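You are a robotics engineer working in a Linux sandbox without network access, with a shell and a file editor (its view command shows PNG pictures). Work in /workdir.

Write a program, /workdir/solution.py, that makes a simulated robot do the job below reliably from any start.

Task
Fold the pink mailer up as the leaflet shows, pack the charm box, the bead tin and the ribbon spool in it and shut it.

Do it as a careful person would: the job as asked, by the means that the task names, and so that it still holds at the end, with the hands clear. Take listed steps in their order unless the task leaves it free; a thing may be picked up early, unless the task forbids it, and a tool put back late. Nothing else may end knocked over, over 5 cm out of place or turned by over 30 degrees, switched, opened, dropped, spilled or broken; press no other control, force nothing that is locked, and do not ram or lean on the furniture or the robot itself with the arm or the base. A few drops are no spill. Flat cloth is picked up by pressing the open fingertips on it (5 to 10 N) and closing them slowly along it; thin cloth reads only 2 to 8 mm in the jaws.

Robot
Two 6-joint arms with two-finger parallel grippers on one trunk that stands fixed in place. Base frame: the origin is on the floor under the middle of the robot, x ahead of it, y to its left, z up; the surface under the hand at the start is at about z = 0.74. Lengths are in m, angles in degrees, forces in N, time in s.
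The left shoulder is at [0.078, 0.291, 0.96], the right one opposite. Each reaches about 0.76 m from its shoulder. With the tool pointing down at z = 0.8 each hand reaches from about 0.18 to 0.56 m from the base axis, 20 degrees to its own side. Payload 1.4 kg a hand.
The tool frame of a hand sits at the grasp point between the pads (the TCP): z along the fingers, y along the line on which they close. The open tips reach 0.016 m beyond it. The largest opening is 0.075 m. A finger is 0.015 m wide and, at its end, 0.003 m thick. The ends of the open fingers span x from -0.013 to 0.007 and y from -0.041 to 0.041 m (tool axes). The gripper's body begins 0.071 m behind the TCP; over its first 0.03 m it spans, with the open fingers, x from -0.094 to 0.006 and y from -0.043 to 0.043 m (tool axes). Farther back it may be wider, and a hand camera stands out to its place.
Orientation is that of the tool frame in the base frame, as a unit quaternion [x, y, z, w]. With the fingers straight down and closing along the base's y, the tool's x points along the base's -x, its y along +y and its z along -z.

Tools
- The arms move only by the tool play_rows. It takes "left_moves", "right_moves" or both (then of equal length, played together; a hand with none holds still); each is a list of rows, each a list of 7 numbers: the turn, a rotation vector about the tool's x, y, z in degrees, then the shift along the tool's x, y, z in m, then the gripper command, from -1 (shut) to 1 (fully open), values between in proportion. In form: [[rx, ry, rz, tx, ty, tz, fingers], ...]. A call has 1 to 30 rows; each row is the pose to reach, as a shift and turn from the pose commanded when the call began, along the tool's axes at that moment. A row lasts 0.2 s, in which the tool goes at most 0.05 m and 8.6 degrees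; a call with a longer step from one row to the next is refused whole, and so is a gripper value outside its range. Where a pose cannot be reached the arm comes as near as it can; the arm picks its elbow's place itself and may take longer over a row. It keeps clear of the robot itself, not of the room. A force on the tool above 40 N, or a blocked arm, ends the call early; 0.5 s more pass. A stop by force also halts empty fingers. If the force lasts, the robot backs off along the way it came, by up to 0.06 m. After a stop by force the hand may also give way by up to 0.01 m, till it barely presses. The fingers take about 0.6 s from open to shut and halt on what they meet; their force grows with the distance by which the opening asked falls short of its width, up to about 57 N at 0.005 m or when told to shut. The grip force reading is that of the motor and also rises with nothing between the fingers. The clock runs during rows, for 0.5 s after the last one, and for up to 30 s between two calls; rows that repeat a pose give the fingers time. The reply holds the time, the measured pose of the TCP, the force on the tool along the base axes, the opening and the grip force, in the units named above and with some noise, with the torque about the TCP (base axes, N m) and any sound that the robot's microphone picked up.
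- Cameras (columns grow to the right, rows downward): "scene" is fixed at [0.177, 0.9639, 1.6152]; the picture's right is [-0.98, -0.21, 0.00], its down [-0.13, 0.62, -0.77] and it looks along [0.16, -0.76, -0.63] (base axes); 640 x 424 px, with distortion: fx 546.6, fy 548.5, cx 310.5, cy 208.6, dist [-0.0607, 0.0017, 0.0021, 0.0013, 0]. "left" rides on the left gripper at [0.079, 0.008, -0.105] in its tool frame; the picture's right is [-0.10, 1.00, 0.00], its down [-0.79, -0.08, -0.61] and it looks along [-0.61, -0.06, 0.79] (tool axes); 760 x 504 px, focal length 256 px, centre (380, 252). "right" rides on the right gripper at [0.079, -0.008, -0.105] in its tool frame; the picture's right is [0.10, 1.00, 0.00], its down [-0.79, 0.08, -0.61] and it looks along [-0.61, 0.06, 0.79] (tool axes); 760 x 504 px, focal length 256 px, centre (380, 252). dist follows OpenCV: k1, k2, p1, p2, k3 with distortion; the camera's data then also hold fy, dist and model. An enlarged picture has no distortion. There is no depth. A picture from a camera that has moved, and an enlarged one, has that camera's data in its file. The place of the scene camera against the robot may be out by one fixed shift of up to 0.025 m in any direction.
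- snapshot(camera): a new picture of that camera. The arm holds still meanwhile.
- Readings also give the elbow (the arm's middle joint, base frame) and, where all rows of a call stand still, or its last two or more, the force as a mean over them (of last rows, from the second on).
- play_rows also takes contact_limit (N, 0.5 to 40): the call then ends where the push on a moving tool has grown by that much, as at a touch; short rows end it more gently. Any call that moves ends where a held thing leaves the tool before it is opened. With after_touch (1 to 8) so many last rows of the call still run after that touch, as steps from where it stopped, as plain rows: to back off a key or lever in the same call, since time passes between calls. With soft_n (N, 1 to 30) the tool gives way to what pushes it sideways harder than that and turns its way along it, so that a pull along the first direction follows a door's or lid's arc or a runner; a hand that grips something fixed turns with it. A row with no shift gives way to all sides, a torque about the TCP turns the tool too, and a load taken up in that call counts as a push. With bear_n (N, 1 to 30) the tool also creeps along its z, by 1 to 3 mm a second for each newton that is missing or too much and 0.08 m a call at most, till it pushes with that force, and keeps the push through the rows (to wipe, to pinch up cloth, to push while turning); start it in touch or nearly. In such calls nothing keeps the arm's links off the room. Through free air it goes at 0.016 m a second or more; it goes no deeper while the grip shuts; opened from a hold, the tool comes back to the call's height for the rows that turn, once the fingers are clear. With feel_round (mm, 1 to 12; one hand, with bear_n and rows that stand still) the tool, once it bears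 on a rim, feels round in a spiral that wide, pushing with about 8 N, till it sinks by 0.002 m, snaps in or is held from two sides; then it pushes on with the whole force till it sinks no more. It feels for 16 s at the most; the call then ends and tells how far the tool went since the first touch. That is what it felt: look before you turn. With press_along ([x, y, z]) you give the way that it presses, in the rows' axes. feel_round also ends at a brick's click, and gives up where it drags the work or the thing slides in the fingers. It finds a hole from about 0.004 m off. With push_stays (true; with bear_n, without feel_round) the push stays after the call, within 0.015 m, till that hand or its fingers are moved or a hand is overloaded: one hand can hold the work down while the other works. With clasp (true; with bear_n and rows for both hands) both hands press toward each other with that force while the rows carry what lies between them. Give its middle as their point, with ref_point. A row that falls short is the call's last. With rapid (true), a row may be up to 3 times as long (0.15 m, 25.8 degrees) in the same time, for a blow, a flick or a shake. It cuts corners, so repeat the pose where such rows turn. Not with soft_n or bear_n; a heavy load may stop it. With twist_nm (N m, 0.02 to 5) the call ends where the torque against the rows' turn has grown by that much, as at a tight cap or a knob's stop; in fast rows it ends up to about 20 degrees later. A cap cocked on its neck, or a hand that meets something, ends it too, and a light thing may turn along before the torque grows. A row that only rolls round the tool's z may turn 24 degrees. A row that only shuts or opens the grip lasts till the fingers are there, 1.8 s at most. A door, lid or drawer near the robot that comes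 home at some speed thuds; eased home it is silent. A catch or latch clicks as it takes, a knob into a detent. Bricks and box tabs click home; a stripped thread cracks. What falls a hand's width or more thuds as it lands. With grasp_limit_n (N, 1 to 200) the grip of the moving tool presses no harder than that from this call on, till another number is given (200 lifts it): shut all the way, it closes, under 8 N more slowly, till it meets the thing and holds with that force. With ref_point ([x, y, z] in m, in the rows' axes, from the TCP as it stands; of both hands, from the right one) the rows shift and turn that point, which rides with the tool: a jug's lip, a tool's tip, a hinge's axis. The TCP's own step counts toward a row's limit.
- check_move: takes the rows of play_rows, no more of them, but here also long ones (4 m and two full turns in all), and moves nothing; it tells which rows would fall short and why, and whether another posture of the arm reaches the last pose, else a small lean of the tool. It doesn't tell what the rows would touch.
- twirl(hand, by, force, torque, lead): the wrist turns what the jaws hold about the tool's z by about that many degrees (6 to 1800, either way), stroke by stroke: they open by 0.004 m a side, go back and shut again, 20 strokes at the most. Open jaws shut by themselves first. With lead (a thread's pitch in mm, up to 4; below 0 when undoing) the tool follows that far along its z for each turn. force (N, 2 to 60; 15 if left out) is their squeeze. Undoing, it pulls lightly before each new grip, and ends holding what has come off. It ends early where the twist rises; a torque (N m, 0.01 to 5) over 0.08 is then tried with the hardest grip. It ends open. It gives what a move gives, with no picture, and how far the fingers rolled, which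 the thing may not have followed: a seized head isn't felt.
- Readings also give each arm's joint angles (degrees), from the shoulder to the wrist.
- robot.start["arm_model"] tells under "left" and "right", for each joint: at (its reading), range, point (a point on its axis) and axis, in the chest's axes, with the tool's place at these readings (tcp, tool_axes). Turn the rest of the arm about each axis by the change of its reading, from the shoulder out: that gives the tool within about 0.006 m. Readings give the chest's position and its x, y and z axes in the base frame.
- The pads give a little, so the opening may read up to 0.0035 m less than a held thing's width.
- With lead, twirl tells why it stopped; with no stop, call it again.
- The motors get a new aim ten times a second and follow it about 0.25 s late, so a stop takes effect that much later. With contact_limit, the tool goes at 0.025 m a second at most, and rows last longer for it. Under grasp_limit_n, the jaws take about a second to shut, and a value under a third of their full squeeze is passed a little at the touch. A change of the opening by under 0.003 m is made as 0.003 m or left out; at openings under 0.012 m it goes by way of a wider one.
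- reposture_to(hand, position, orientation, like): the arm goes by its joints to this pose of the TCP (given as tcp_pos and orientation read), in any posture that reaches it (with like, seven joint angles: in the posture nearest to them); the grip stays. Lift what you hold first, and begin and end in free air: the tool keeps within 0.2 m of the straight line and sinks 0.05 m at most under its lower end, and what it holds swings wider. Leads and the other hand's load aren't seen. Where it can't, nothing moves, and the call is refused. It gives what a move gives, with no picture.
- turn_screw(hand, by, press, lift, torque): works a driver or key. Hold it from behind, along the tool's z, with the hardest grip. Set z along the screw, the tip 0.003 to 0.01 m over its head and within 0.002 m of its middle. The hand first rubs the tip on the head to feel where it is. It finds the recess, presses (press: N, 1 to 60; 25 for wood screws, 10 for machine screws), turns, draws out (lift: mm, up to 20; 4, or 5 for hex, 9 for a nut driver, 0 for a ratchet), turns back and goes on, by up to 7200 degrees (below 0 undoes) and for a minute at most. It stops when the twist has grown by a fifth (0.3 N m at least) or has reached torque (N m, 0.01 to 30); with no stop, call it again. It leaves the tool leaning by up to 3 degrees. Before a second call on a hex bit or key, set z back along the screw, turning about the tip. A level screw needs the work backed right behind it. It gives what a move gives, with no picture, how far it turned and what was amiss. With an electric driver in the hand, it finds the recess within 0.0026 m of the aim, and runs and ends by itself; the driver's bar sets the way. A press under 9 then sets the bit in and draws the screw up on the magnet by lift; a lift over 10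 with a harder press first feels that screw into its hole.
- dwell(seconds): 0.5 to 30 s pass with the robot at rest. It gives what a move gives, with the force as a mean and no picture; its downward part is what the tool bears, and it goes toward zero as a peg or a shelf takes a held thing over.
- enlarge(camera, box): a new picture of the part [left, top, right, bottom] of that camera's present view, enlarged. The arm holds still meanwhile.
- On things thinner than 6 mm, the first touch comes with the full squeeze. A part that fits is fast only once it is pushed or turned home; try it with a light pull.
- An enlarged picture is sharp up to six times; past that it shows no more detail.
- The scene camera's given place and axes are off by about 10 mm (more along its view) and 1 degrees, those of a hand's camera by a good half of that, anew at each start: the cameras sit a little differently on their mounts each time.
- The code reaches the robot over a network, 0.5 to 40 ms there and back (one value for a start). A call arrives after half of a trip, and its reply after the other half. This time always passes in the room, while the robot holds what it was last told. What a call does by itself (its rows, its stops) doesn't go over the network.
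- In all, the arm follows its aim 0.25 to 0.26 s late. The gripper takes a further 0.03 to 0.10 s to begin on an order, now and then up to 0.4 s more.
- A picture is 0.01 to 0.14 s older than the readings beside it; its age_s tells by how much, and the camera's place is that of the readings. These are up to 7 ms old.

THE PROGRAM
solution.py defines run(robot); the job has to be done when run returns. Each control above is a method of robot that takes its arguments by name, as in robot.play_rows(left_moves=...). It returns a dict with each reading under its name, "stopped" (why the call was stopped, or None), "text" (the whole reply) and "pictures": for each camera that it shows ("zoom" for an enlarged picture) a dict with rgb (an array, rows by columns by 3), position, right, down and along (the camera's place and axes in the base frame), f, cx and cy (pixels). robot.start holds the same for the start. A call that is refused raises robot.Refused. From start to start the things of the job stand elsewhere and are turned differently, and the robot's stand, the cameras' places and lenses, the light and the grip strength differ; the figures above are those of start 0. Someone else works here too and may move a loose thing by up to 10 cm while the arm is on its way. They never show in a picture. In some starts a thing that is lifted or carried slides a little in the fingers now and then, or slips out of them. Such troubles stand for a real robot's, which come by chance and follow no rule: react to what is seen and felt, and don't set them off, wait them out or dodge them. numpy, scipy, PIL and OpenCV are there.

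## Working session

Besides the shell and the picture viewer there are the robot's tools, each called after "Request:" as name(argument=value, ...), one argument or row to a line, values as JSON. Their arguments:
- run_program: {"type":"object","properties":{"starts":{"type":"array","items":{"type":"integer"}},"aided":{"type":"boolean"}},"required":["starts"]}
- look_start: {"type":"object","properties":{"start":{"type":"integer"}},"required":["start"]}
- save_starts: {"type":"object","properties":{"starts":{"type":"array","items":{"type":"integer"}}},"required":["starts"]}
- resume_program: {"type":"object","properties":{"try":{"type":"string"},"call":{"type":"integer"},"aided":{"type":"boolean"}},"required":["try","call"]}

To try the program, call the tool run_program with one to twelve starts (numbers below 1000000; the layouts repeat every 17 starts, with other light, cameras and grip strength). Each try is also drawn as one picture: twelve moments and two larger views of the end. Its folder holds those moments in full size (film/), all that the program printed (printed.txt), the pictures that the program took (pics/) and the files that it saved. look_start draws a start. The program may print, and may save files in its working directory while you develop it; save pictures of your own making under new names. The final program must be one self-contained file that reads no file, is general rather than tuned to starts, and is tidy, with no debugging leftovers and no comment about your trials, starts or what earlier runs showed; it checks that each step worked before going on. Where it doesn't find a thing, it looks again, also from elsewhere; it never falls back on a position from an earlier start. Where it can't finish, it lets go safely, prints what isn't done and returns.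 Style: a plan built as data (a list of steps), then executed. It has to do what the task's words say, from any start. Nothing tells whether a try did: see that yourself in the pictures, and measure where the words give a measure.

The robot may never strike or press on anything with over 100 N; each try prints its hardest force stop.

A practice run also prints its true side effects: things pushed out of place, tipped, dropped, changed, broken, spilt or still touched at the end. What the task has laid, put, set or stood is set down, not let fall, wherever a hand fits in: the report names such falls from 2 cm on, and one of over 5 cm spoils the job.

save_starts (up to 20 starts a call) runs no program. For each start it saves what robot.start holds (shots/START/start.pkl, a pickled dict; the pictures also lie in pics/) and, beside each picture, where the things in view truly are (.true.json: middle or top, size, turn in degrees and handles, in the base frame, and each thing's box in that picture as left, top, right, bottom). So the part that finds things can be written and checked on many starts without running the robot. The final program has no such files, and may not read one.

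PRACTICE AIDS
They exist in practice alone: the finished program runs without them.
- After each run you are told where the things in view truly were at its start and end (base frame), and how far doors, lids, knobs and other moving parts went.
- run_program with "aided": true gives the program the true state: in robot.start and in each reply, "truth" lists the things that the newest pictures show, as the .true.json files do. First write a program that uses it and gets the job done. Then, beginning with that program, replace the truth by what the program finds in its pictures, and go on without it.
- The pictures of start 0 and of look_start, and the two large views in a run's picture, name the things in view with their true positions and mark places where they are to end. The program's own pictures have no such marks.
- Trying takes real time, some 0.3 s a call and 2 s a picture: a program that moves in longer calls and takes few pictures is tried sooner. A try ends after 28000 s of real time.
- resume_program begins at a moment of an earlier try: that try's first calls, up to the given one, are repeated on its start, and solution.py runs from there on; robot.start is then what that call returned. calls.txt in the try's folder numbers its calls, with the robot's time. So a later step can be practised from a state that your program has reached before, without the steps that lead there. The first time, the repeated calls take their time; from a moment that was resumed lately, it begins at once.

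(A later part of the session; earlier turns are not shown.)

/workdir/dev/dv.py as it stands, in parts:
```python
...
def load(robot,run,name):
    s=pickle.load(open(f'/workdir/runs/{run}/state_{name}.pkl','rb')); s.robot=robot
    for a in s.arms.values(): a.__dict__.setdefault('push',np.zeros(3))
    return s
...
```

```bash
cd /workdir; cat solution.py; echo ------; cat runs/041_start3/solution.py; echo -----; cat runs/039_start3/solution.py; echo ----; cat dev/plan.py
```

```text
import sys,time; sys.path.insert(0,'/workdir/dev')
from dv import *
@guarded
def run(robot):
    b=load(robot,'041_start3','fwflat'); b.call('dwell',seconds=10); sync(b); b.rep('left','held')
    zl,xl=(.6,-.35,-.72),(-.28,1,0); S=lambda p:b.hand(p,zl,xl); v=.06
    P=lambda a:fold({'front wall':a})['front wall']; T=lambda a:S(app(P(a),(.046,-v,-.0045)))
    b.work('left',[T(141),T(110),T(70),S((-.09,.07,.11))]); b.unhold('right',.12); sync(b); b.rep('left','rest'); b.save('fw')
    zr=unit((.1,.78,-.62)); zb=unit((-.18,.7,-.69))
    def tipA(a,r=.131):
        P=fold({'back wall':a})['back wall']; d=np.interp(a,(16,60,90),(.022,.033,.045))
        return app(P,(r,-.1347+d,-(d*max(-zr@P[:3,2],0)/zr[1]+.007))),P[:3,2]
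    R=lambda p,z=zr:b.hand(p,z,-X); p0=tipA(14)[0]
    b.go('right',[R(p0+(0,-.05,.12)),R(p0+(0,-.04,0))])
    b.hold('left',(-.005,.04,.003),(.45,-.38,-.81),(-.89,-.09,-.45),14); b.rep('left','hold'); sync(b)
    b.work('right',R(tipA(14)[0]),step=.015); b.rep('right','under')
    As=np.arange(14,97,2.); T,D=zip(*map(tipA,As))
    b.follow('right',[R(p) for p in T],np.array(D)+.3*Y,1,most=5,stride=.02,trace=lambda i,f:b.rep('right',f'{As[i]:.0f} {f:.1f}'))
    b.call('dwell',seconds=3)
    b.work('right',[R(T[i]) for i in (-1,-10,-20,-28)]); b.rep('right','back')
    b.unhold('left',.1); b.hold('left',(-.015,.149,.003),(.2,-.35,-.91),(-.29,-.91,.29),18); b.rep('left','hold'); sync(b); b.save('bwA')
    def tipB(a):
        P=fold({'back wall':a})['back wall']; k=np.clip((a-75)/25,0,1); z=unit(zr+(zb-zr)*k)
        if a<=75: return R(tipA(a)[0]),P[:3,2]
        r=np.interp(a,(75,105,128),(.131,.12,.053)); v=np.interp(a,(75,105,128),(-.096,-.04,-.02))
        return R(app(P,(r,v,-np.interp(a,(75,100),(.015,.006)))),z),rot(-Y,8)@P[:3,2]
    As=np.arange(42,156,1.); T,D=zip(*map(tipB,As))
    b.follow('right',T,D,0.5,most=12,stride=.016,trace=lambda i,f:b.rep('right',f'{As[i]:.0f} {f:.1f}'))
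    b.call('dwell',seconds=10); b.rep('right','held'); b.scene()
    b.work('right',[T[i] for i in (-10,-30,-50,-70)]); b.rep('right','back'); b.save('bw')
------
import sys; sys.path.insert(0,'/workdir/dev')
from dv import *
@guarded
def run(robot):
    b=load(robot,'039_start3','pried'); b.call('dwell',seconds=0.5); M=b.M
    W=lambda *a,**k:b.work('left',*a,**k)
    zl,xl=(.6,-.35,-.72),(-.28,1,0); S=lambda p:b.hand(p,zl,xl); v=.06
    W([S((-.13,.12,.09)),S((-.135,.125,.025))],opening=0,linger=1); W([S((-.105,.11,.016)),S((-.098,v,.016))],step=.015); b.rep('left','under')
    b.unhold('right',.03); b.rep('left','rest')
    def tip(a):
        P=fold({'front wall':a})['front wall']
        if a>=55: return app(P,(.043,-v,-.0045)),P[:3,2]
        return app(P,(.062,-v,-.0055))+.021*np.array([cos(55),0,-sin(55)]),unit(P[:3,2]+(1,0,.7))
    As=np.arange(30,181,2.5); T,D=zip(*map(tip,As))
    H=b.hand((.018,-.035,.003),(0,.2,-1),(-.75,-.65,0))
    b.go('right',[pose(None,.05*Z)@H,pose(None,.015*Z)@H]); b.rep('left','rest')
    b.move({'right':H,'left':S(T[0])},{'right':-6*Z,'left':b.vec(1*D[0])},step=.01);b.rep('left','touch')
    b.holder='right',25; W(S(T[0]),4*D[0],linger=1); b.rep('right','floor'); b.rep('left','floor')
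    f=b.follow('left',[S(p) for p in T],D,4,trace=lambda i,f:b.rep('left',f'{As[i]:.0f} {f:.1f}'))
    b.scene(); b.save('fwflat')
    W([S(T[i]) for i in (-1,-15,-30,-42)]); b.rep('left','back')
    W(S(T[-42]+(-.01,0,.06))); b.rep('left','back'); b.save('fwdone')
-----
import sys; sys.path.insert(0,'/workdir/dev')
from dv import *
@guarded
def run(robot):
    b=load(robot,'037_start3','rheld'); b.call('dwell',seconds=0.5); M=sync(b); b.holder='right',22
    n=-X; w=.05; E=np.array([-.1208,.055,0]); l=18; W=lambda *a,**k:b.work('left',*a,**k)
    zt=lambda t:(-Z*cos(t)-n*sin(t))*cos(l)-Y*sin(l); at=(.0,np.sign(frame(zt(6),Y)[:,1]@n)*w/2,.016)
    H=lambda p,t=6:b.hand(p,zt(t),Y,at)
    arc=lambda a,r,v:np.array([.059-r*cos(a),v,r*sin(a)])
    for N,A,tt in ((7.5,58,0.3),):
        W([H(E+.015*n+.1*Z,15),H(E+.007*n+.006*Z)],linger=1,opening=w)
        W([H(E+.006*n)]*2,[0*Z,-2*Z],step=.01)
        W(H(E),-3*n-2*Z,step=.01)
        W(H(E),-N*n-4*Z); b.rep('left','edge',at)
        As=np.linspace(0,A,7)[1:]
        W([H(arc(a,.178,E[1]),6+tt*a) for a in As],[rot(Y,a)@(-N*n+2*min(a/16,1)*Z) for a in As],step=.025); b.rep('left',f'N{N}',at)
        W([H(arc(A*.5,.179,E[1]),12),H(arc(A*.5,.2,E[1]),12)],[rot(Y,A*.5)@(-N*n*.4),0*Z],step=.015); b.rep('left','free',at)
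        if b.angs()['BW']>6: break
    else: return
    b.save('pried')
    zl,xl=(.6,-.35,-.72),(-.28,1,0); S=lambda p:b.hand(p,zl,xl); v=.06
    W([S((-.128,v,.085)),S((-.118,v,.048))],opening=0,linger=1); W(S((-.09,v,.03)),step=.015); b.rep('left','under')
    b.unhold('right',.03); b.rep('left','rest')
    b.hold('right',(.025,-.03,.003),(.05,.15,-1),(-.4,-.9,0),24); b.rep('right','floor'); b.rep('left','floor'); b.scene()
    for a in (60,90,120,150,170,178):
        P=fold({'front wall':a})['front wall']
        W(S(app(P,(.043,-v,-.0055))),4.5*P[:3,2],step=.012); b.rep('left',f'fw{a}')
    W(S(app(P,(.043,-v,-.0055))),9*P[:3,2],linger=2); b.rep('left',f'press'); b.scene(); b.save('fwflat')
    for a in (150,120,90,70):
        P=fold({'front wall':a})['front wall']
        W(S(app(P,(.043,-v,-.0065)))); b.rep('left',f'fw{a}')
    b.save('fwdone')
----
import sys; sys.path.insert(0,'/workdir/dev')
from dv import *
ABB={'FW':'front wall','BW':'back wall','LID':'lid','TF':'tuck flap'}
for s in SIDES:
    for n in ('front ear','back ear','outer wall','wall top','inner wall','lid wing'): ABB[(s[0]+''.join(w[0] for w in n.split())).upper()]=s+' '+n
def ang(**k): return {ABB[a]:v for a,v in k.items()}
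def hand_cloud(w=0.0,side='right'):
    P=[]
    zs=[16,12,8,2,-4,-10,-18,-26,-34,-42,-52,-60,-68]
    for z in zs:
        x0=np.interp(-z,[-16,8,42,52,68],[-7,-27,-62,-96,-96]); t=np.interp(-z,[-16,8,42,52,68],[3.3,7,24,27,29])
        for x in np.linspace(x0,7,max(2,int((7-x0)/12)+2)):
            for s in(1,-1):
                P.append((x,s*(t+w*500),z,0))
                if w>0.01 or x in(x0,7): P.append((x,s*w*500,z,0))
    for x in np.linspace(-85,-4,6):
        for y in np.linspace(-33,33,5):
            if x in(-85,-4) or abs(y)==33: P.append((x,y,-80,11))
    P+=[(-44,0,z,30) for z in(-110,-135,-160,-180)]+[(-84,0,-100,16)]+[(x,0,-123,7) for x in range(-10,70,12)]+[(84,8*SIGN[side],-118,20)]
    P=np.array(P,float)/1000
    return P[:,:3],P[:,3]
def ik(side,T):
    """vectorised; returns room (deg), q-ish, extra spheres"""
    R=T[:,:3,:3]; W=T[:,:3,3]+R@np.array([-.044,0,-.167]); b=np.array([.06,.3*SIGN[side],.96])
    d=W-b; r=np.hypot(d[:,0],d[:,1]); e=np.c_[d[:,:2]/r[:,None],0*r]; n=np.cross(Z,e); z=R[:,:,2]
    zr=(z*e).sum(1); zn=(z*n).sum(1); pitch=np.degrees(np.arctan2(-z[:,2],zr)); j5=np.degrees(np.arcsin(np.clip(zn,-1,1)))
    d4=e*cos(pitch)[:,None]-Z*sin(pitch)[:,None]; a5=-e*sin(pitch)[:,None]-Z*cos(pitch)[:,None]
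    j6=np.degrees(np.arctan2((np.cross(a5,R[:,:,0])*z).sum(1),(a5*R[:,:,0]).sum(1)))
    pr=r-.02-.0737*cos(pitch); pz=d[:,2]+.0737*sin(pitch); D=np.hypot(pr,pz); L1,L2=.264,.2522
    c=(D*D-L1*L1-L2*L2)/(2*L1*L2); bend=np.degrees(np.arccos(np.clip(c,-1,1)))
    up=np.degrees(np.arctan2(pz,pr)+np.arctan2(L2*sin(bend),L1+L2*cos(bend))); j2=90-up; j3=bend+13.7; j4=pitch-j2-(j3-90)
    room=np.min([88-abs(j4),75-abs(j5),118-abs(j6),j3-35,175-j3,118-j2],axis=0); room[c>1]=-30
    J4=W-.0737*d4; El=b+e*(.02+L1*cos(up))[:,None]+Z*(L1*sin(up))[:,None]
    ex=np.stack([W-a5*.04,W-a5*.062,J4,J4*.8+El*.2,J4*.6+El*.4,J4*.4+El*.6,J4*.2+El*.8,El],1)
    return room,np.c_[j2,j3,j4,j5,j6],ex
EXR=np.array([.03,.03,.042,.035,.035,.035,.035,.045])
def panel_dist(P,poses,names=None):
    out={}
    for n,T in poses.items():
        if names is not None and n not in names: continue
        L=(P-T[:3,3].astype(np.float32))@T[:3,:3].astype(np.float32); C=PANELS[n].corners[:,:2]; E=np.roll(C,-1,0)-C
        N=np.c_[E[:,1],-E[:,0]]/np.linalg.norm(E,axis=1)[:,None]
        d2=(L[...,:2]@N.T.astype(np.float32)-(N*C).sum(1).astype(np.float32)).max(-1)
        out[n]=np.hypot(np.maximum(d2,0),L[...,2])-CARD/2
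    return out
def body(side,T,w,M):
    """points (box frame) and radii of hands at box-frame poses T"""
    P,r=hand_cloud(w,side); room,q,ex=ik(side,M@T)
    pts=np.concatenate([np.einsum('nij,pj->npi',T[:,:3,:3],P)+T[:,None,:3,3],app(inv(M),ex)],1)
    far=np.r_[np.minimum(np.linalg.norm(P-(0,w/2,.016),axis=1),np.linalg.norm(P-(0,-w/2,.016),axis=1)),np.full(len(EXR),.2)]
    return pts.astype(np.float32),np.r_[r,EXR],far,room,q
def gaps(side,T,w,M,angles,other=None,skip=(),near=0.012):
    """clearances (m) per obstacle, as dict of (N,P) arrays"""
    pts,r,far,room,q=body(side,T,w,M)
    g={n:d-r for n,d in panel_dist(pts,fold(angles)).items() if n not in skip}
    g['table']=pts[...,2]-r
    Wd=app(M,pts); g['plate']=np.hypot(np.maximum(Wd[...,0]-.175,0),np.maximum(np.maximum(.775-Wd[...,2],Wd[...,2]-.86),0))-r
    if other is not None:
        from scipy.spatial import cKDTree
        op,orr,_,_,_=body(other[0],other[1][None],other[2],M); op=op[0]
        sm=orr==0; d=cKDTree(op[sm]).query(pts,distance_upper_bound=.1)[0]
        big=(np.linalg.norm(pts[:,:,None]-op[~sm],axis=-1)-orr[~sm]).min(-1)
        g['other']=np.minimum(d,big)-r-.018
    return g,far,room,q
def show(tag,side,T,w,Ms,angles,other=None,skip=()):
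    res={};rooms=[]
    for M in Ms:
        g,far,room,q=gaps(side,T[None],w,M,angles,other,skip); rooms.append(room[0])
        for n,d in g.items():
            d=np.where(far>0.02,d[0],1); i=d.argmin()
            if d[i]<res.get(n,(1,))[0]: res[n]=(d[i],far[i])
    inv_={v:k for k,v in ABB.items()}
    low=' '.join(f'{inv_.get(n,n)}:{d*1000:.0f}@{f*1000:.0f}' for n,(d,f) in sorted(res.items(),key=lambda x:x[1]) if d<0.016)
    print(f'{tag:9s}z{np.round(T[:3,2],2)} x{np.round(T[:3,0],2)} room',np.round(rooms).astype(int),'q',np.round(q[0]).astype(int),low)
def grid(step=12):
    Rs=[]
    for t in np.arange(0,97,step):
        for a in np.arange(0,360,360/max(1,round(360*sin(min(t,90))/step))):
            z=np.array([sin(t)*cos(a),sin(t)*sin(a),-cos(t)]); R0=rot(np.cross(-Z,z)+1e-9,t)@frame(-Z,-X)
            Rs+=[R0@rot(Z,s) for s in np.arange(0,360,15)]
    return np.array(Rs)
GRID=grid()
def at_tip(R,p,at=(0,0,.016)):
    T=np.tile(np.eye(4),(len(R),1,1)); T[:,:3,:3]=R; T[:,:3,3]=p-R@np.array(at); return T
def cost(side,T,w,Ms,angles_list,other=None,skip=(),want=.016,slope=.3):
    c=np.zeros(len(T))
    for M in Ms: c+=np.maximum(14-ik(side,M@T)[0],0)**2*1.0
    ok=np.nonzero(c<300)[0]; c[c>=300]=1e5
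    for i in range(0,len(ok),300):
        j=ok[i:i+300]; worst=np.zeros(len(j))
        for k,A in enumerate(angles_list):
            g,far,_,_=gaps(side,T[j],w,Ms[0],A,other if k==0 else None,skip)
            need=np.minimum(want,slope*far-.003)
            for n,d in g.items():
                v=np.maximum(need-d,0)*1000; worst=np.maximum(worst,v.max(1)**2+0.15*(v**2).sum(1))
        c[j]+=worst
    return c
def sweep(side,frames,Ms,w=0.0,other=None,smooth=0.01,extra=None,**kw):
    """frames: list of (tag, tip, angles, skip). DP over orientations."""
    C=[]
    for tag,p,A,skip in frames:
        c=cost(side,at_tip(GRID,p),w,Ms,A if isinstance(A,list) else [A],other,skip,**kw)
        if extra: c=c+extra(tag,GRID)
        C.append(c)
    keep=[np.argsort(c)[:500] for c in C]; tot=C[0][keep[0]]; back=[]
    for k in range(1,len(C)):
        tr=np.einsum('aij,bij->ab',GRID[keep[k]],GRID[keep[k-1]]); d=np.degrees(np.arccos(np.clip((tr-1)/2,-1,1)))
        m=tot[None]+smooth*d**2; back.append(m.argmin(1)); tot=m.min(1)+C[k][keep[k]]
    i=tot.argmin(); idx=[i]
    for bk in back[::-1]: i=bk[i]; idx.append(i)
    Rs=[GRID[keep[k][i]] for k,i in enumerate(idx[::-1])]; out=[]
    for (tag,p,A,skip),R in zip(frames,Rs):
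        T=at_tip(R[None],p)[0]; out.append(T); show(tag,side,T,w,Ms,A[-1] if isinstance(A,list) else A,other,skip)
    return out
def on(panel,A,x,y,off=0.0065):
    return app(fold(A)[ABB[panel]],(x,y,-off))
def TT(p,z,x,at=(0,0,.016)): return tool(np.eye(4),p,z,x,at)
MS=[on_table(.37,-.15,0),on_table(.38,-.24,0)]
if __name__=='__main__':
    st=pickle.load(open('/workdir/shots/3/start.pkl','rb')); U=np.random.default_rng(0).uniform
    for s in SIDES:
        a=Arm(st,s)
        for _ in range(3):
            T=downward(U((.3,-.1,.78),(.45,.1,.9)),*U(-40,40,3)); br=np.degrees(np.arctan2(*(T[:2,3]-a.points[0,:2])[::-1]))
            print(s,a.solve(T,np.array([br*a.axes[0,2],30,100,50,90,0]))[0].round()[1:],ik(s,T[None])[1][0].round())
    print(len(GRID),len(hand_cloud()[0]))
def cmd(side,T,f,M):
    """box-frame commanded pose for a box-frame pose and push"""
    global _B
    if '_B' not in globals(): _B=load(None,'035_start3','rheld')
    a=_B.arms[side]; W=M@T; br=np.degrees(np.arctan2(*(W[:2,3]-a.points[0,:2])[::-1]))
    q,_=a.joints_for(W,np.array([br*a.axes[0,2],30,100,50,90,0])); g=a.give(q,M[:3,:3]@np.array(f,float))
    return inv(M)@a.true_pose(q+g)
def pair(tag,L,fl,wl,R,fr,wr,Ms):
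    out=[]
    for M in Ms:
        g,far,_,_=gaps('left',cmd('left',L,fl,M)[None],wl,M,{},('right',cmd('right',R,fr,M),wr)); d=g['other'][0]; out.append(f'{d.min()*1000:.0f}@{far[d.argmin()]*1000:.0f}')
    print(tag,'hand-hand',out)
```

```bash
cd /workdir; cat src/c_vision.py src/d_blank.py; cat mont.py; ls runs/043_start3 runs/043_start3/pics | head -50
```

```text
# ---------------------------------------------------------------- pictures

class Picture:
    def __init__(self, data):
        self.rgb = np.asarray(data["rgb"])
        self.pose = pose(frame(data["along"], data["right"]), data["position"])
        self.focal = np.array([data["f"], data.get("fy", data["f"])])
        self.centre = np.array([data["cx"], data["cy"]])
        self.distortion = data.get("dist")
        smooth = cv2.GaussianBlur(self.rgb.astype(np.float32), (0, 0), 0.7)
        self.light = smooth.mean(2)
        self.colour = smooth / self.white(smooth)
        red, green, blue = np.moveaxis(self.colour, 2, 0)
        self.pinkness = red + blue - 2 * green

    def white(self, smooth):
        """The colour of the table top, which is the commonest pale thing."""
        pixels = smooth[::4, ::4].reshape(-1, 3) + 1
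        pale = pixels[(np.abs(np.log(pixels[:, 0] / pixels[:, 1]) - 0.05) < 0.15) & (pixels[:, 1] > 90)]
        if len(pale) < 200:
            return np.array([200.0, 190.0, 172.0], np.float32)
        return np.median(pale[pale[:, 1] >= np.median(pale[:, 1])], axis=0)

    def pink(self):
        red, green, blue = np.moveaxis(np.log(self.colour + 0.02), 2, 0)
        return (red - green > 0.17) & (red - green < 0.8) & (blue - green > 0.02) & (red > -1.2)

    def pale(self):
        red, green, blue = np.moveaxis(np.log(self.colour + 0.02), 2, 0)
        return (np.abs(red - green) < 0.12) & (np.abs(blue - green) < 0.2) & (green > -0.6)

    def project(self, points, camera=None):
        """Pixels of points; those behind the camera come out far off the picture."""
        local = app(inv(self.pose if camera is None else camera), points)
        x, y = np.moveaxis(local[..., :2] / np.maximum(local[..., 2:], 1e-4), -1, 0)
        if self.distortion is not None:
            k1, k2, p1, p2, k3 = self.distortion
            r = np.minimum(x * x + y * y, 1.0)
            scale = 1 + r * (k1 + r * (k2 + r * k3))
            x, y = x * scale + 2 * p1 * x * y + p2 * (r + 2 * x * x), y * scale + 2 * p2 * x * y + p1 * (r + 2 * y * y)
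        return self.centre + self.focal * np.stack([x, y], -1)

    def from_above(self, image, T, xs, ys):
        """The image spread over the grid xs, ys of the plane z = 0 of the pose T; zero outside the view."""
        grid = np.stack([*np.meshgrid(xs, ys), np.zeros((len(ys), len(xs)))], -1)
        pixels = np.clip(self.project(app(T, grid)), -50, 5000).astype(np.float32)
        return cv2.remap(image.astype(np.float32), pixels, None, cv2.INTER_LINEAR)


def find_fingertips(pictures):
    """Directions to both fingertips in the camera's axes, from enlarged pictures with different backgrounds."""
    light = np.max([p.light / np.percentile(p.light, 70) for p in pictures], axis=0)
    dark = light < (np.percentile(light, 5) + np.percentile(light, 50)) / 2
    count, labels, stats, _ = cv2.connectedComponentsWithStats(dark.astype(np.uint8))
    fingers = sorted(range(1, count), key=lambda i: -stats[i, cv2.CC_STAT_AREA])[:2]
    if len(fingers) < 2 or min(stats[fingers, cv2.CC_STAT_AREA]) < 1500:
        raise Trouble("a hand's camera does not show its fingertips")
    focal, centre, tips = pictures[0].focal, pictures[0].centre, []
    for finger in fingers:
        rows, columns = np.nonzero(labels == finger)
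        tip = np.array([columns[rows < rows.min() + 0.006 * focal[0]].mean(), rows.min()])
        tips.append((tip - centre) / focal)
    return np.array(sorted(tips, key=lambda tip: tip[0]))


def edge_marks(corners, spacing=0.004):
    """Points along the sides of a closed outline, and the direction of the side at each."""
    points, directions = [], []
    for a, b in zip(corners, np.roll(corners, -1, axis=0)):
        length = np.linalg.norm(b - a)
        if length >= 0.005:
            count = max(1, int((length - 0.003) / spacing))
            along = 0.0015 + (np.arange(count) + 0.5) / count * (length - 0.003)
            points += [a + (b - a) * t / length for t in along]
            directions += [(b - a) / length] * count
    return np.array(points), np.array(directions)


def find_edges(picture, camera, points, directions, outward, reach):
    """Search across each edge point for the end of the pink: which were found, where, and the edge's normal."""
    pixels = picture.project(points, camera)
    tangent = picture.project(points + 1e-4 * directions, camera) - pixels
    normal = tangent[:, ::-1] * (-1, 1) / (np.linalg.norm(tangent, axis=1, keepdims=True) + 1e-12)
    normal *= np.sign(((picture.project(points + 1e-4 * outward, camera) - pixels) * normal).sum(1, keepdims=True))
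    offsets = np.arange(-reach - 3, reach + 3.1, 0.5)
    where = np.moveaxis(pixels[:, None] + normal[:, None] * offsets[:, None], -1, 0)[::-1]
    pinkness = map_coordinates(picture.pinkness, where, order=1, cval=np.nan)
    green = map_coordinates(picture.colour[..., 1], where, order=1)
    drop = np.nan_to_num(pinkness[:, :-6] - pinkness[:, 6:], nan=-1.0)
    index, best = np.arange(len(points)), drop[:, 3:-3].argmax(1) + 3
    before, peak, after = (drop[index, best + k] for k in (-1, 0, 1))
    fine = np.clip(0.5 * (before - after) / np.minimum(before - 2 * peak + after, -1e-6), -1, 1)
    found = (peak > 0.1) & (green[index, np.minimum(best + 14, len(offsets) - 1)] > 0.45)
    return found, pixels + normal * (offsets[best + 3] + 0.5 * fine)[:, None], normal


# ---------------------------------------------------------------- the flat blank

HALF_OUTLINE = np.array([
    (-110, 0), (-111.5, 5.4), (-115.3, 9.3), (-120.8, 10.8), (-120.8, 90), (-118.7, 90), (-116.8, 118.5), (-103, 143.4),
    (-65.4, 143.4), (-61.4, 139), (-59.8, 139), (-59.8, 156.3), (-55.9, 156.3), (-52.8, 222.3), (52.8, 222.3),
    (55.9, 156.3), (59.8, 156.3), (59.8, 139), (61.4, 139), (65.4, 143.4), (103, 143.4), (116.8, 118.5), (118.7, 90),
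    (120.8, 90), (122.5, 82), (127.2, 96.8), (137.6, 110.4), (153.2, 123.5), (171.4, 134.7), (209.4, 134.7),
    (227.6, 82.3), (234.8, 82.3), (234.8, 76.8), (272.2, 76.6), (280.8, 73.3), (288.3, 65.6), (291, 56.8), (291, 0)]) / 1000
OUTLINE = np.vstack([HALF_OUTLINE, (HALF_OUTLINE * (1, -1))[-2:0:-1]])


def guess_blank(pictures):
    """The pose of the flat blank that best matches the pink in the pictures, and how well it does (up to 1)."""
    cell = 0.006
    xs, ys = np.arange(-0.2, 1.1, cell), np.arange(-0.9, 0.7, cell)
    votes = sum(p.from_above(p.pink() * 1.0 - p.pale(), on_table(0, 0, 0), xs, ys) for p in pictures)
    votes = np.clip(votes, -1, 1)
    half, best = 58, (-1, None)
    for yaw in range(-180, 180, 3):
        shape = np.zeros((2 * half + 1, 2 * half + 1), np.float32)
        cv2.fillPoly(shape, [np.round(OUTLINE @ rot(Z, yaw)[:2, :2].T / cell + half).astype(np.int32)], 1)
        pattern = 2 * shape - cv2.dilate(shape, np.ones((11, 11)))
        _, score, _, (i, j) = cv2.minMaxLoc(cv2.matchTemplate(votes, pattern, cv2.TM_CCORR) / np.abs(pattern).sum())
        if score > best[0]:
            best = score, on_table(xs[i + half], ys[j + half], yaw)
    return best[1], best[0]


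def fit_flat(picture, mailer):
    """The camera's pose in the axes of the flat blank, from its outline; None if that is not seen well."""
    points, directions = edge_marks(np.c_[OUTLINE, np.full(len(OUTLINE), CARD)])
    outward, camera = np.cross(Z, directions), inv(mailer) @ picture.pose
    for reach in (45, 45, 35, 25, 18, 12, 6, 4, 3):
        found, edges, normals = find_edges(picture, camera, points, directions, outward, reach)

        def misses(v):
            across = ((picture.project(points[found], camera @ nudge(v)) - edges[found]) * normals[found]).sum(1)
            return np.r_[across, v * (0.5, 0.5, 0.5, 0.03, 0.03, 0.03)]

        fit = least_squares(misses, np.zeros(6), loss="cauchy", f_scale=reach / 5, x_scale=(1, 1, 1, 4, 4, 4), max_nfev=25)
        camera = camera @ nudge(fit.x)
    return camera if (np.abs(fit.fun[:-6]) < 0.7).sum() > 140 else None


# ---------------------------------------------------------------- calibration

TIP_BOX = [260, 150, 500, 290]
TIP_OPENING = 0.06
TIP_MARKS = np.array([(0.004, side * (TIP_OPENING / 2 + 0.0015), 0.016) for side in (-1, 1)])
PARKED = {"left": downward((0.28, 0.33, 0.97)), "right": downward((0.28, -0.40, 0.97))}


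def viewing_poses(arm, mailer, count):
    """Varied poses low over the blank from which the hand's camera sees it, in an order that is short to travel."""
    draw, poses = np.random.default_rng(0).uniform, []
    for _ in range(4000):
        T = downward(app(mailer, draw((-0.12, -0.2, 0.07), (0.15, 0.2, 0.15))), *draw((-90, -15, -40), (90, 35, 40)))
        camera, sight = app(T, (0.079, 0, -0.105)), T[:3, :3] @ (-0.4, 0, 0.9)
        seen = camera + sight * (TABLE - camera[2]) / sight[2]
        clear = min(camera[0], app(T, (-0.044, 0, -0.2))[0]) > 0.21
        if clear and np.linalg.norm(seen - app(mailer, (0.04, 0, 0))) < 0.13 and arm.room(T) > 10:
            poses.append(T)
        if len(poses) == count:
            break
    ordered = [arm.aim]
    while poses:
        ordered.append(poses.pop(np.argmin([np.dot(apart(ordered[-1], T), (1, 0.004)) for T in poses])))
    return ordered[1:]


def calibrate(rig, side, mailer, count=14):
    """Fit the arm and its camera to views of the flat blank. Returns the blank's pose, as fitted along with them."""
    arm, views, close_ups = rig.arms[side], [], []
    for i, T in enumerate(viewing_poses(arm, mailer, count)):
        rig.go(side, T, opening=TIP_OPENING, linger=2)
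        camera = fit_flat(rig.look(side), mailer)
        if camera is not None:
            views.append((arm.q, arm.trailing, arm.weight(arm.q), camera))
        if i % 4 == 1:
            close_ups.append(rig.look(side, TIP_BOX))
    if len(views) < count / 2:
        raise Trouble(f"the {side} camera does not see the blank well")
    tips = find_fingertips(close_ups)
    marks = TIP_MARKS + np.outer((-0.5, 0.5), Y) * (rig.width(side) - TIP_OPENING)

    def blank(v):
        return mailer @ nudge((0, 0, v[-3], v[-2], v[-1], 0))

    def misses(v):
        arm.calibrate(v[:-3] * SPREAD)
        rows = []
        for q, trailing, weight, camera in views:
            error = inv(arm.true_pose(q, trailing, weight)) @ blank(v) @ camera @ inv(arm.mount)
            rows += [error[:3, 3] / 0.0007, np.degrees(rotvec(error[:3, :3])) / 0.12]
        local = app(inv(arm.mount), marks)
        rows.append((local[:, :2] / local[:, 2:] - tips).ravel() / 0.001)
        return np.concatenate(rows + [v[:-3], v[-3:] * ((0.1, 0.01, 0.01) if side == "right" else (10, 5, 5))])

    fit = least_squares(misses, np.r_[arm.values / SPREAD, 0, 0, 0], method="lm", max_nfev=300)
    fit = least_squares(misses, fit.x, loss="soft_l1", f_scale=1.5, max_nfev=8)
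    arm.calibrate(fit.x[:-3] * SPREAD)
    rig.debug = views, fit
    return blank(fit.x)


import sys,glob
from PIL import Image, ImageDraw
def mont(files,cols,w,out='/tmp/a.png'):
    ims=[Image.open(f).convert('RGB') for f in files]
    h=int(w*ims[0].size[1]/ims[0].size[0]); rows=-(-len(ims)//cols)
    W=Image.new('RGB',(w*cols,h*rows))
    for j,(im,f) in enumerate(zip(ims,files)):
        im=im.resize((w,h),Image.LANCZOS); ImageDraw.Draw(im).text((3,3),f.split('/')[-1][:-4],fill=(255,255,0)); W.paste(im,((j%cols)*w,(j//cols)*h))
    W.save(out)
if __name__=='__main__':
    cols,w=int(sys.argv[1]),int(sys.argv[2])
    mont(sys.argv[3:],cols,w)
runs/043_start3:
calls.txt
film
film.png
log.txt
pics
printed.txt
solution.py
state_fw.pkl

runs/043_start3/pics:
227_zoom.json
227_zoom.png
```

View /workdir/start0/pics/000_scene.png

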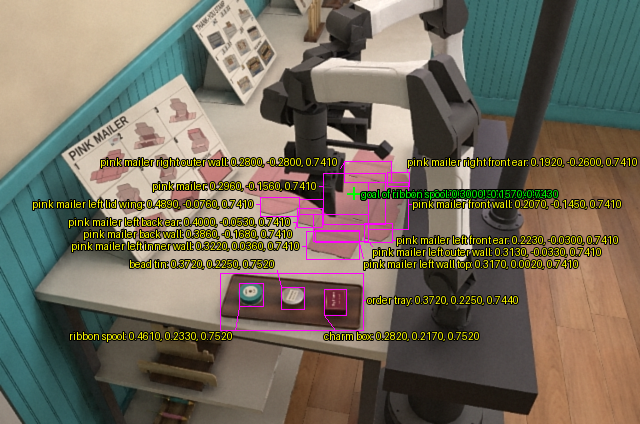

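View /workdir/runs/041_start3/film.png

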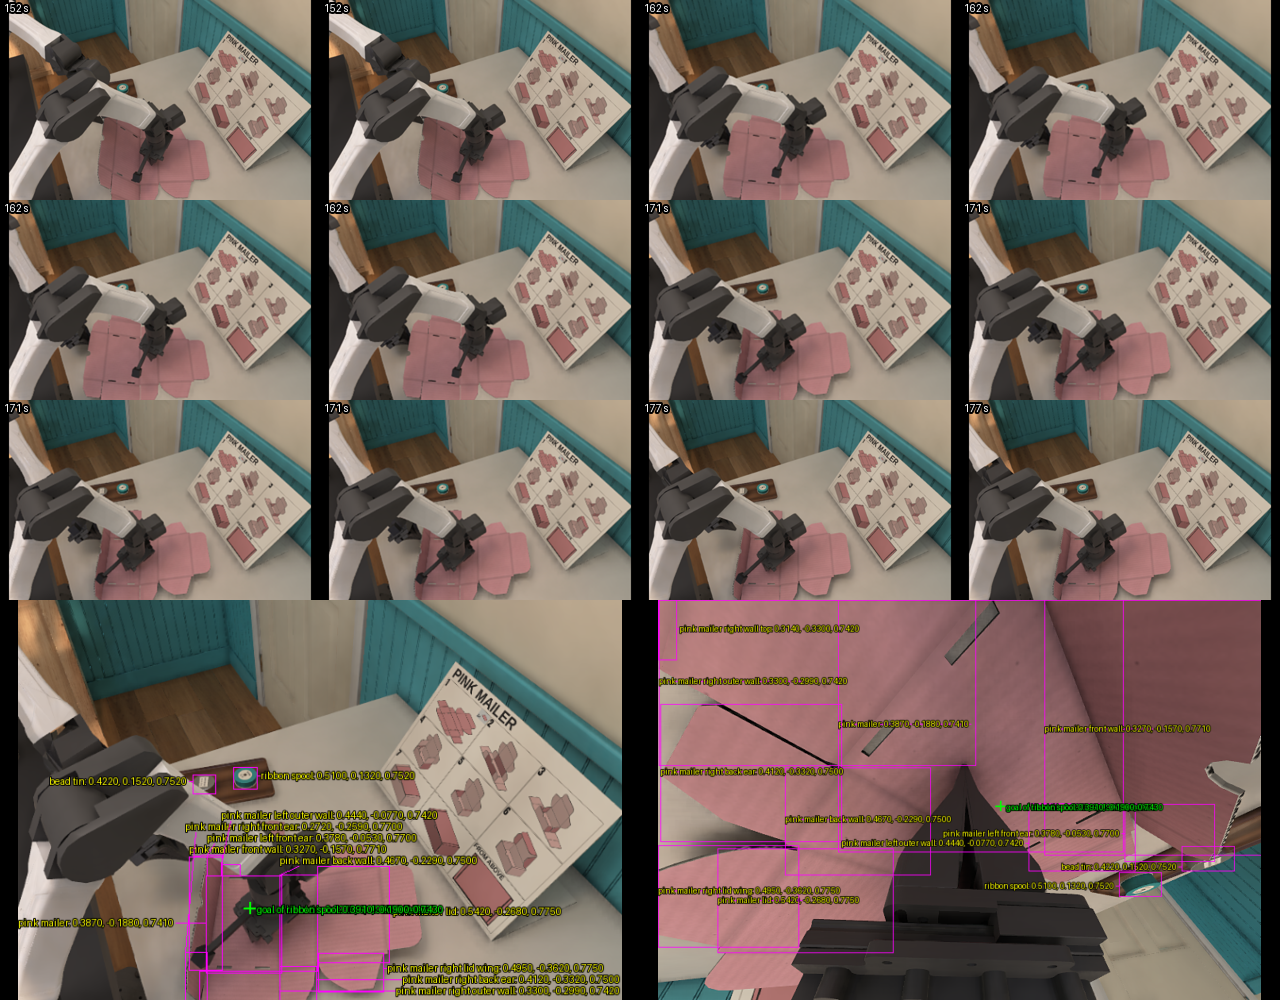

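```bash
cd /workdir; cat runs/043_start3/log.txt | cut -c1-220 | head -30; echo; cat runs/041_start3/log.txt | cut -c1-200; python3 -c "
import json
d=json.load(open('shots/3/pics/000_scene.true.json')) if False else None
import glob
f=glob.glob('shots/3/**/*scene*.true.json',recursive=True); print(f)
for t in json.load(open(f[0]))['things'] if isinstance(json.load(open(f[0])),dict) else json.load(open(f[0])): print(str(t)[:420])
"
```

```text
194 held    l [-27.4  57.2  25.3] aim+ [ 1 -1 -5] F [ 7.5 -1.1 -9.5] felt [  8.1  -1.5 -10.3] w0.0 | box [2 8 1] 0 0 BW=16 FW=144 LFE=-21 RFE=-21
198 rest    l [-95.1  70.1 107.9] aim+ [2 0 2] F [-0.6  0.6  0.7] felt [-0.  -0.1  0.5] w0.0 | box [ 3  7 19] 0 17 BW=16 FW=85 LFE=-8 RFE=-8
== saved fw at call 198
206 hold    l [-13.1  42.6  -2.9] aim+ [ 8 -2  6] F [  0.9  -0.1 -15.8] felt [  0.9  -0.4 -14.4] w0.0 | box [ 69 -13   1] -6 0 BW=16 FW=93 LFE=-7
208 under   r [ 194.5 -114.1    9. ] aim+ [-3  1  0] F [ 3.1 -0.3 -1.6] felt [ 0.1  0.1 -0.1] w0.0 | box [ 6 10  1] 2 0 BW=16 FW=91 LFE=-7
210 24 0.7  r [ 188.2 -112.5   30.5] aim+ [1 2 1] F [-0.4  0.6  0.4] felt [0.2 0.7 0.6] w0.0 | box [ 7 11  4] 3 2 BW=19 FW=91 LFE=-7 RLW=2
212 34 0.5  r [ 182.9 -111.1   51.6] aim+ [-1  3  1] F [-3.   0.6  0.8] felt [-0.3  0.8  0.1] w0.0 | box [ 7 12  8] 3 4 BW=22 FW=93 LFE=-7 LOW=2 RLW=4
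214 42 0.3  r [ 174.4 -110.4   72.7] aim+ [-3  5  1] F [-2.4  1.9  0. ] felt [-0.2  1.4 -0.4] w0.0 | box [ 7 12 13] 3 8 BW=24 FW=97 LFE=-7 LOW=2 RLW=5
216 50 1.1  r [ 164.4 -109.5   87.6] aim+ [-5  6  2] F [-2.1  1.2  0.5] felt [-1.1  1.2 -0.2] w0.0 | box [ 4 14 16] 2 10 BW=26 FW=101 LFE=-7 LOW=3 RLW=6
218 58 1.8  r [ 149.6 -104.9   97.9] aim+ [-1  3  2] F [-3.4  0.9  0.4] felt [-1.4  0.4  0.9] w0.0 | box [ 0 24 19] -1 12 BW=26 FW=103 LFE=-7 LOW=4 RFE=-8 RLW=6
220 66 1.6  r [ 132.3 -101.4  110.7] aim+ [0 2 1] F [-2.1  1.5  0.7] felt [-1.   1.   0.9] w0.0 | box [-2 34 22] -4 16 BW=27 FW=106 LFE=-7 LOW=3 RFE=-8 RLW=6
222 74 1.3  r [113.5 -97.9 120.3] aim+ [1 2 1] F [-2.9  1.6  0.7] felt [-1.   0.9  0.5] w0.0 | box [-5 44 24] -7 19 BW=28 FW=108 LFE=-7 LOW=2 RFE=-8 RLW=6
224 82 1.1  r [ 92.  -93.9 127.8] aim+ [2 1 1] F [-2.2  1.8  0.9] felt [-0.9  0.4  0.5] w0.0 | box [-3 58 26] -11 24 BW=28 FW=110 LFE=-7 RFE=-8 RLW=6
226 92 0.3  r [ 66.9 -90.8 129.8] aim+ [5 1 3] F [-1.1  0.5  0.2] felt [-0.   0.8  0.1] w0.0 | box [12 57 18] -9 16 BW=16 FW=87 LFE=-7 RFE=-8
228 96 0.1  r [ 52.9 -90.8 131.5] aim+ [1 1 1] F [-1.6 -0.2  0.8] felt [-0.   0.2 -0. ] w0.0 | box [12 57 19] -9 17 BW=16 FW=86 LFE=-7 RFE=-8
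231 back    r [ 172.8 -103.7   70.2] aim+ [ 1 -2 -1] F [ 2.5 -1.  -1.4] felt [ 0.2 -0.3  0.3] w0.0 | box [12 57 19] -9 17 BW=16 FW=86 LFE=-7 RFE=-8
CRASH Trouble('the left hand cannot reach [ 0.502 -0.104  0.838]') [('solution.py', 21), ('e_hands.py', 24), ('b_arm.py', 196), ('b_arm.py', 155), ('b_arm.py', 142)]

162 under   l [-100.6   63.    13.8] aim+ [ 3 -3  2] F [ 0.6 -1.1 -0.5] felt [ 1.3 -0.5 -1.2] w0.0 | box [ 7  8 18] 0 16 BW=16 LOW=2 ROW=2
164 rest    l [-100.6   62.6   13.4] aim+ [ 2 -2  3] F [ 0.6 -0.6 -0.4] felt [ 0.9 -0.3 -0.5] w0.0 | box [ 7  8 18] 0 16 BW=16
166 rest    l [-100.4   62.6   13.6] aim+ [ 2 -3  2] F [ 0.9  0.1 -0.6] felt [ 0.7 -0.2 -0.3] w0.0 | box [ 7  8 18] 0 16 BW=16
168 touch   l [-105.5   65.6    8.1] aim+ [ 2 -6  2] F [0.6 0.3 2.1] felt [ 0.8 -0.4  1.1] w0.0 | box [ 7 11  8] -2 6 BW=16 FW=10 ROW=2
170 floor   r [ 14.8 -38.5  -0.8] aim+ [3 3 4] F [ -1.3  -0.4 -24.9] felt [ -1.3  -0.3 -22.1] w0.0 | box [ 7 11  1] -2 0 BW=16 FW=26
170 floor   l [-102.3   67.5   10.2] aim+ [-1 -7  0] F [ 2.2 -0.5  2.5] felt [ 2.1 -0.7  3.3] w0.0 | box [ 7 11  1] -2 0 BW=16 FW=26
172 35 4.2  l [-101.    66.3   14.8] aim+ [ 3 -6  5] F [ 2.2 -2.2  5.6] felt [ 2.8 -0.9  3.2] w0.0 | box [ 7 11  1] -2 0 BW=16 FW=30
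174 42 4.2  l [-95.8  65.9  22.5] aim+ [ 1 -6  2] F [ 4.8 -2.1  1.2] felt [ 3.7 -1.2  2.2] w0.0 | box [ 7 11  1] -2 0 BW=16 FW=38
176 50 4.2  l [-90.7  66.   28.5] aim+ [ 2 -6  2] F [ 6.6 -2.9  0.3] felt [ 5.3 -1.8  0. ] w0.0 | box [ 7 11  1] -2 0 BW=16 FW=46
178 62 3.3  l [-81.9  65.5  36.2] aim+ [-3 -5  0] F [ 1.6 -1.3  4.6] felt [ 2.6 -0.9  2. ] w0.0 | box [ 7 11  1] -2 0 BW=16 FW=57
180 72 4.1  l [-75.5  65.6  39.7] aim+ [ 3 -5  3] F [ 3.9 -1.6  3.3] felt [ 4.3 -1.4 -0.3] w0.0 | box [ 7 11  1] -2 0 BW=16 FW=64
182 85 4.2  l [-66.5  64.9  42.9] aim+ [ 1 -5  1] F [ 4.6 -2.4  1.1] felt [ 4.1 -1.   1.2] w0.0 | box [ 7 11  1] -2 0 BW=16 FW=75
184 100 5.0 l [-55.1  64.3  45.1] aim+ [-1 -4 -1] F [ 4.9 -1.4  0.6] felt [ 4.9 -1.2 -0.9] w0.0 | box [ 7 11  1] -2 0 BW=16 FW=88
186 118 3.8 l [-43.5  64.4  43.1] aim+ [-2 -4 -1] F [ 5.2 -1.  -1.2] felt [ 4.  -0.5 -0.6] w0.0 | box [ 7 11  1] -2 0 BW=16 FW=104
188 132 5.2 l [-32.6  61.8  37.5] aim+ [-1 -2 -1] F [ 4.1 -1.7 -3.6] felt [ 4.2 -0.9 -3. ] w0.0 | box [ 7 11  1] -2 0 BW=16 FW=122
190 145 7.5 l [-24.8  61.6  30.9] aim+ [ 0 -1 -3] F [ 5.9 -1.9 -6. ] felt [ 5.4 -1.1 -5.4] w0.0 | box [ 7 11  1] -2 0 BW=16 FW=136 LFE=-2 RFE=-2
192 152 12.0l [-22.4  61.5  26.9] aim+ [ 2 -1 -7] F [  9.3  -2.  -10.9] felt [  9.5  -2.3 -11.5] w0.0 | box [ 7 11  1] -2 0 BW=16 FW=141 LFE=-10 RFE=-10
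== saved fwflat at call 193
195 back    l [-74.4  61.4  37.7] aim+ [ 2 -1  5] F [0.1 1.2 0.4] felt [ 1.  -0.3 -1.2] w0.0 | box [ 8 10  1] -2 0 BW=16 FW=74 LFE=-5 RFE=-5
197 back    l [-82.8  61.4 101. ] aim+ [ 0 -1  1] F [ 0.5 -0.6  0.1] felt [ 0.2 -0.   0.1] w0.0 | box [ 8 10  1] -2 0 BW=16 FW=74 LFE=-5 RFE=-5
== saved fwdone at call 197
['shots/3/pics/000_scene.true.json']
{'name': 'pink mailer', 'centre': [0.344, -0.135, 0.741], 'size': [0.186, 0.118, 0.003], 'yaw': -83.0, 'tilt': 0, 'foot_top_z': [0.74, 0.743], 'box': [153, 270, 268, 387]}
{'name': 'charm box', 'centre': [0.335, 0.172, 0.752], 'size': [0.056, 0.044, 0.017], 'yaw': -99.0, 'tilt': 0, 'foot_top_z': [0.744, 0.761], 'box': [140, 198, 148, 218]}
{'name': 'pink mailer inside', 'top': [0.348, -0.134, 0.743], 'size': [0.142, 0.091], 'yaw': -83.0}
{'name': 'bead tin', 'centre': [0.422, 0.152, 0.752], 'size': [0.048, 0.048, 0.017], 'yaw': -113.0, 'tilt': 0, 'foot_top_z': [0.744, 0.761]}
{'name': 'ribbon spool', 'centre': [0.51, 0.132, 0.752], 'size': [0.05, 0.05, 0.017], 'yaw': -88.0, 'tilt': 0, 'foot_top_z': [0.744, 0.761], 'box': [228, 177, 253, 200]}
{'name': 'pink mailer front wall', 'centre': [0.255, -0.146, 0.741], 'moves': 'turns', 'axis': [-0.12, 0.99, 0.0], 'pivot': [0.286, -0.142, 0.741], 'now': 0.0, 'shut_open': [90.0, 0.0], 'box': [120, 302, 201, 407]}
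{'name': 'order tray', 'centre': [0.422, 0.152, 0.744], 'size': [0.12, 0.29, 0.009], 'yaw': -103.0, 'tilt': 0, 'foot_top_z': [0.74, 0.749], 'box': [125, 167, 272, 233]}
{'name': 'pink mailer left outer wall', 'centre': [0.329, -0.01, 0.741], 'moves': 'turns', 'axis': [0.99, 0.12, 0.0], 'pivot': [0.333, -0.042, 0.741], 'now': -0.0, 'shut_open': [90.0, 0.0], 'box': [140, 249, 215, 301]}
{'name': 'pink mailer left front ear', 'centre': [0.242, -0.03, 0.741], 'handles': [[0.243, -0.009, 0.741]], 'moves': 'turns', 'axis': [0.99, 0.12, 0.0], 'pivot': [0.243, -0.056, 0.741], 'now': -0.0, 'shut_open': [90.0, 0.0], 'box': [117, 282, 153, 319]}
{'name': 'pink mailer back wall', 'centre': [0.434, -0.123, 0.741], 'moves': 'turns', 'axis': [0.12, -0.99, 0.0], 'pivot': [0.403, -0.127, 0.741], 'now': -0.0, 'shut_open': [90.0, 0.0], 'box': [215, 257, 299, 347]}
{'name': 'pink mailer left inner wall', 'centre': [0.321, 0.058, 0.741], 'handles': [[0.318, 0.081, 0.741]], 'moves': 'turns', 'axis': [0.99, 0.12, 0.0], 'pivot': [0.325, 0.027, 0.741], 'now': 0.0, 'shut_open': [90.0, 0.0], 'box': [130, 237, 168, 273]}
{'name': 'pink mailer right outer wall', 'centre': [0.36, -0.259, 0.741], 'moves': 'turns', 'axis': [-0.99, -0.12, 0.0], 'pivot': [0.356, -0.227, 0.741], 'now': -0.0, 'shut_open': [90.0, 0.0], 'box': [201, 348, 288, 422]}
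{'name': 'pink mailer right front ear', 'centre': [0.27, -0.261, 0.741], 'handles': [[0.277, -0.281, 0.741]], 'moves': 'turns', 'axis': [-0.99, -0.12, 0.0], 'pivot': [0.265, -0.235, 0.741], 'now': -0.0, 'shut_open': [90.0, 0.0], 'box': [164, 385, 214, 431]}
{'name': 'pink mailer left wall top', 'centre': [0.325, 0.024, 0.741], 'moves': 'turns', 'axis': [0.99, 0.12, 0.0], 'pivot': [0.325, 0.021, 0.741], 'now': 0.0, 'shut_open': [90.0, 0.0], 'box': [141, 260, 169, 276]}
{'name': 'pink mailer left back ear', 'centre': [0.419, -0.008, 0.741], 'handles': [[0.412, 0.012, 0.741]], 'moves': 'turns', 'axis': [0.99, 0.12, 0.0], 'pivot': [0.424, -0.034, 0.741], 'now': 0.0, 'shut_open': [90.0, 0.0], 'box': [205, 242, 245, 271]}
{'name': 'pink mailer right back ear', 'centre': [0.447, -0.239, 0.741], 'handles': [[0.446, -0.26, 0.741]], 'moves': 'turns', 'axis': [-0.99, -0.12, 0.0], 'pivot': [0.446, -0.213, 0.741], 'now': 0.0, 'shut_open': [90.0, 0.0], 'box': [268, 329, 308, 372]}
```

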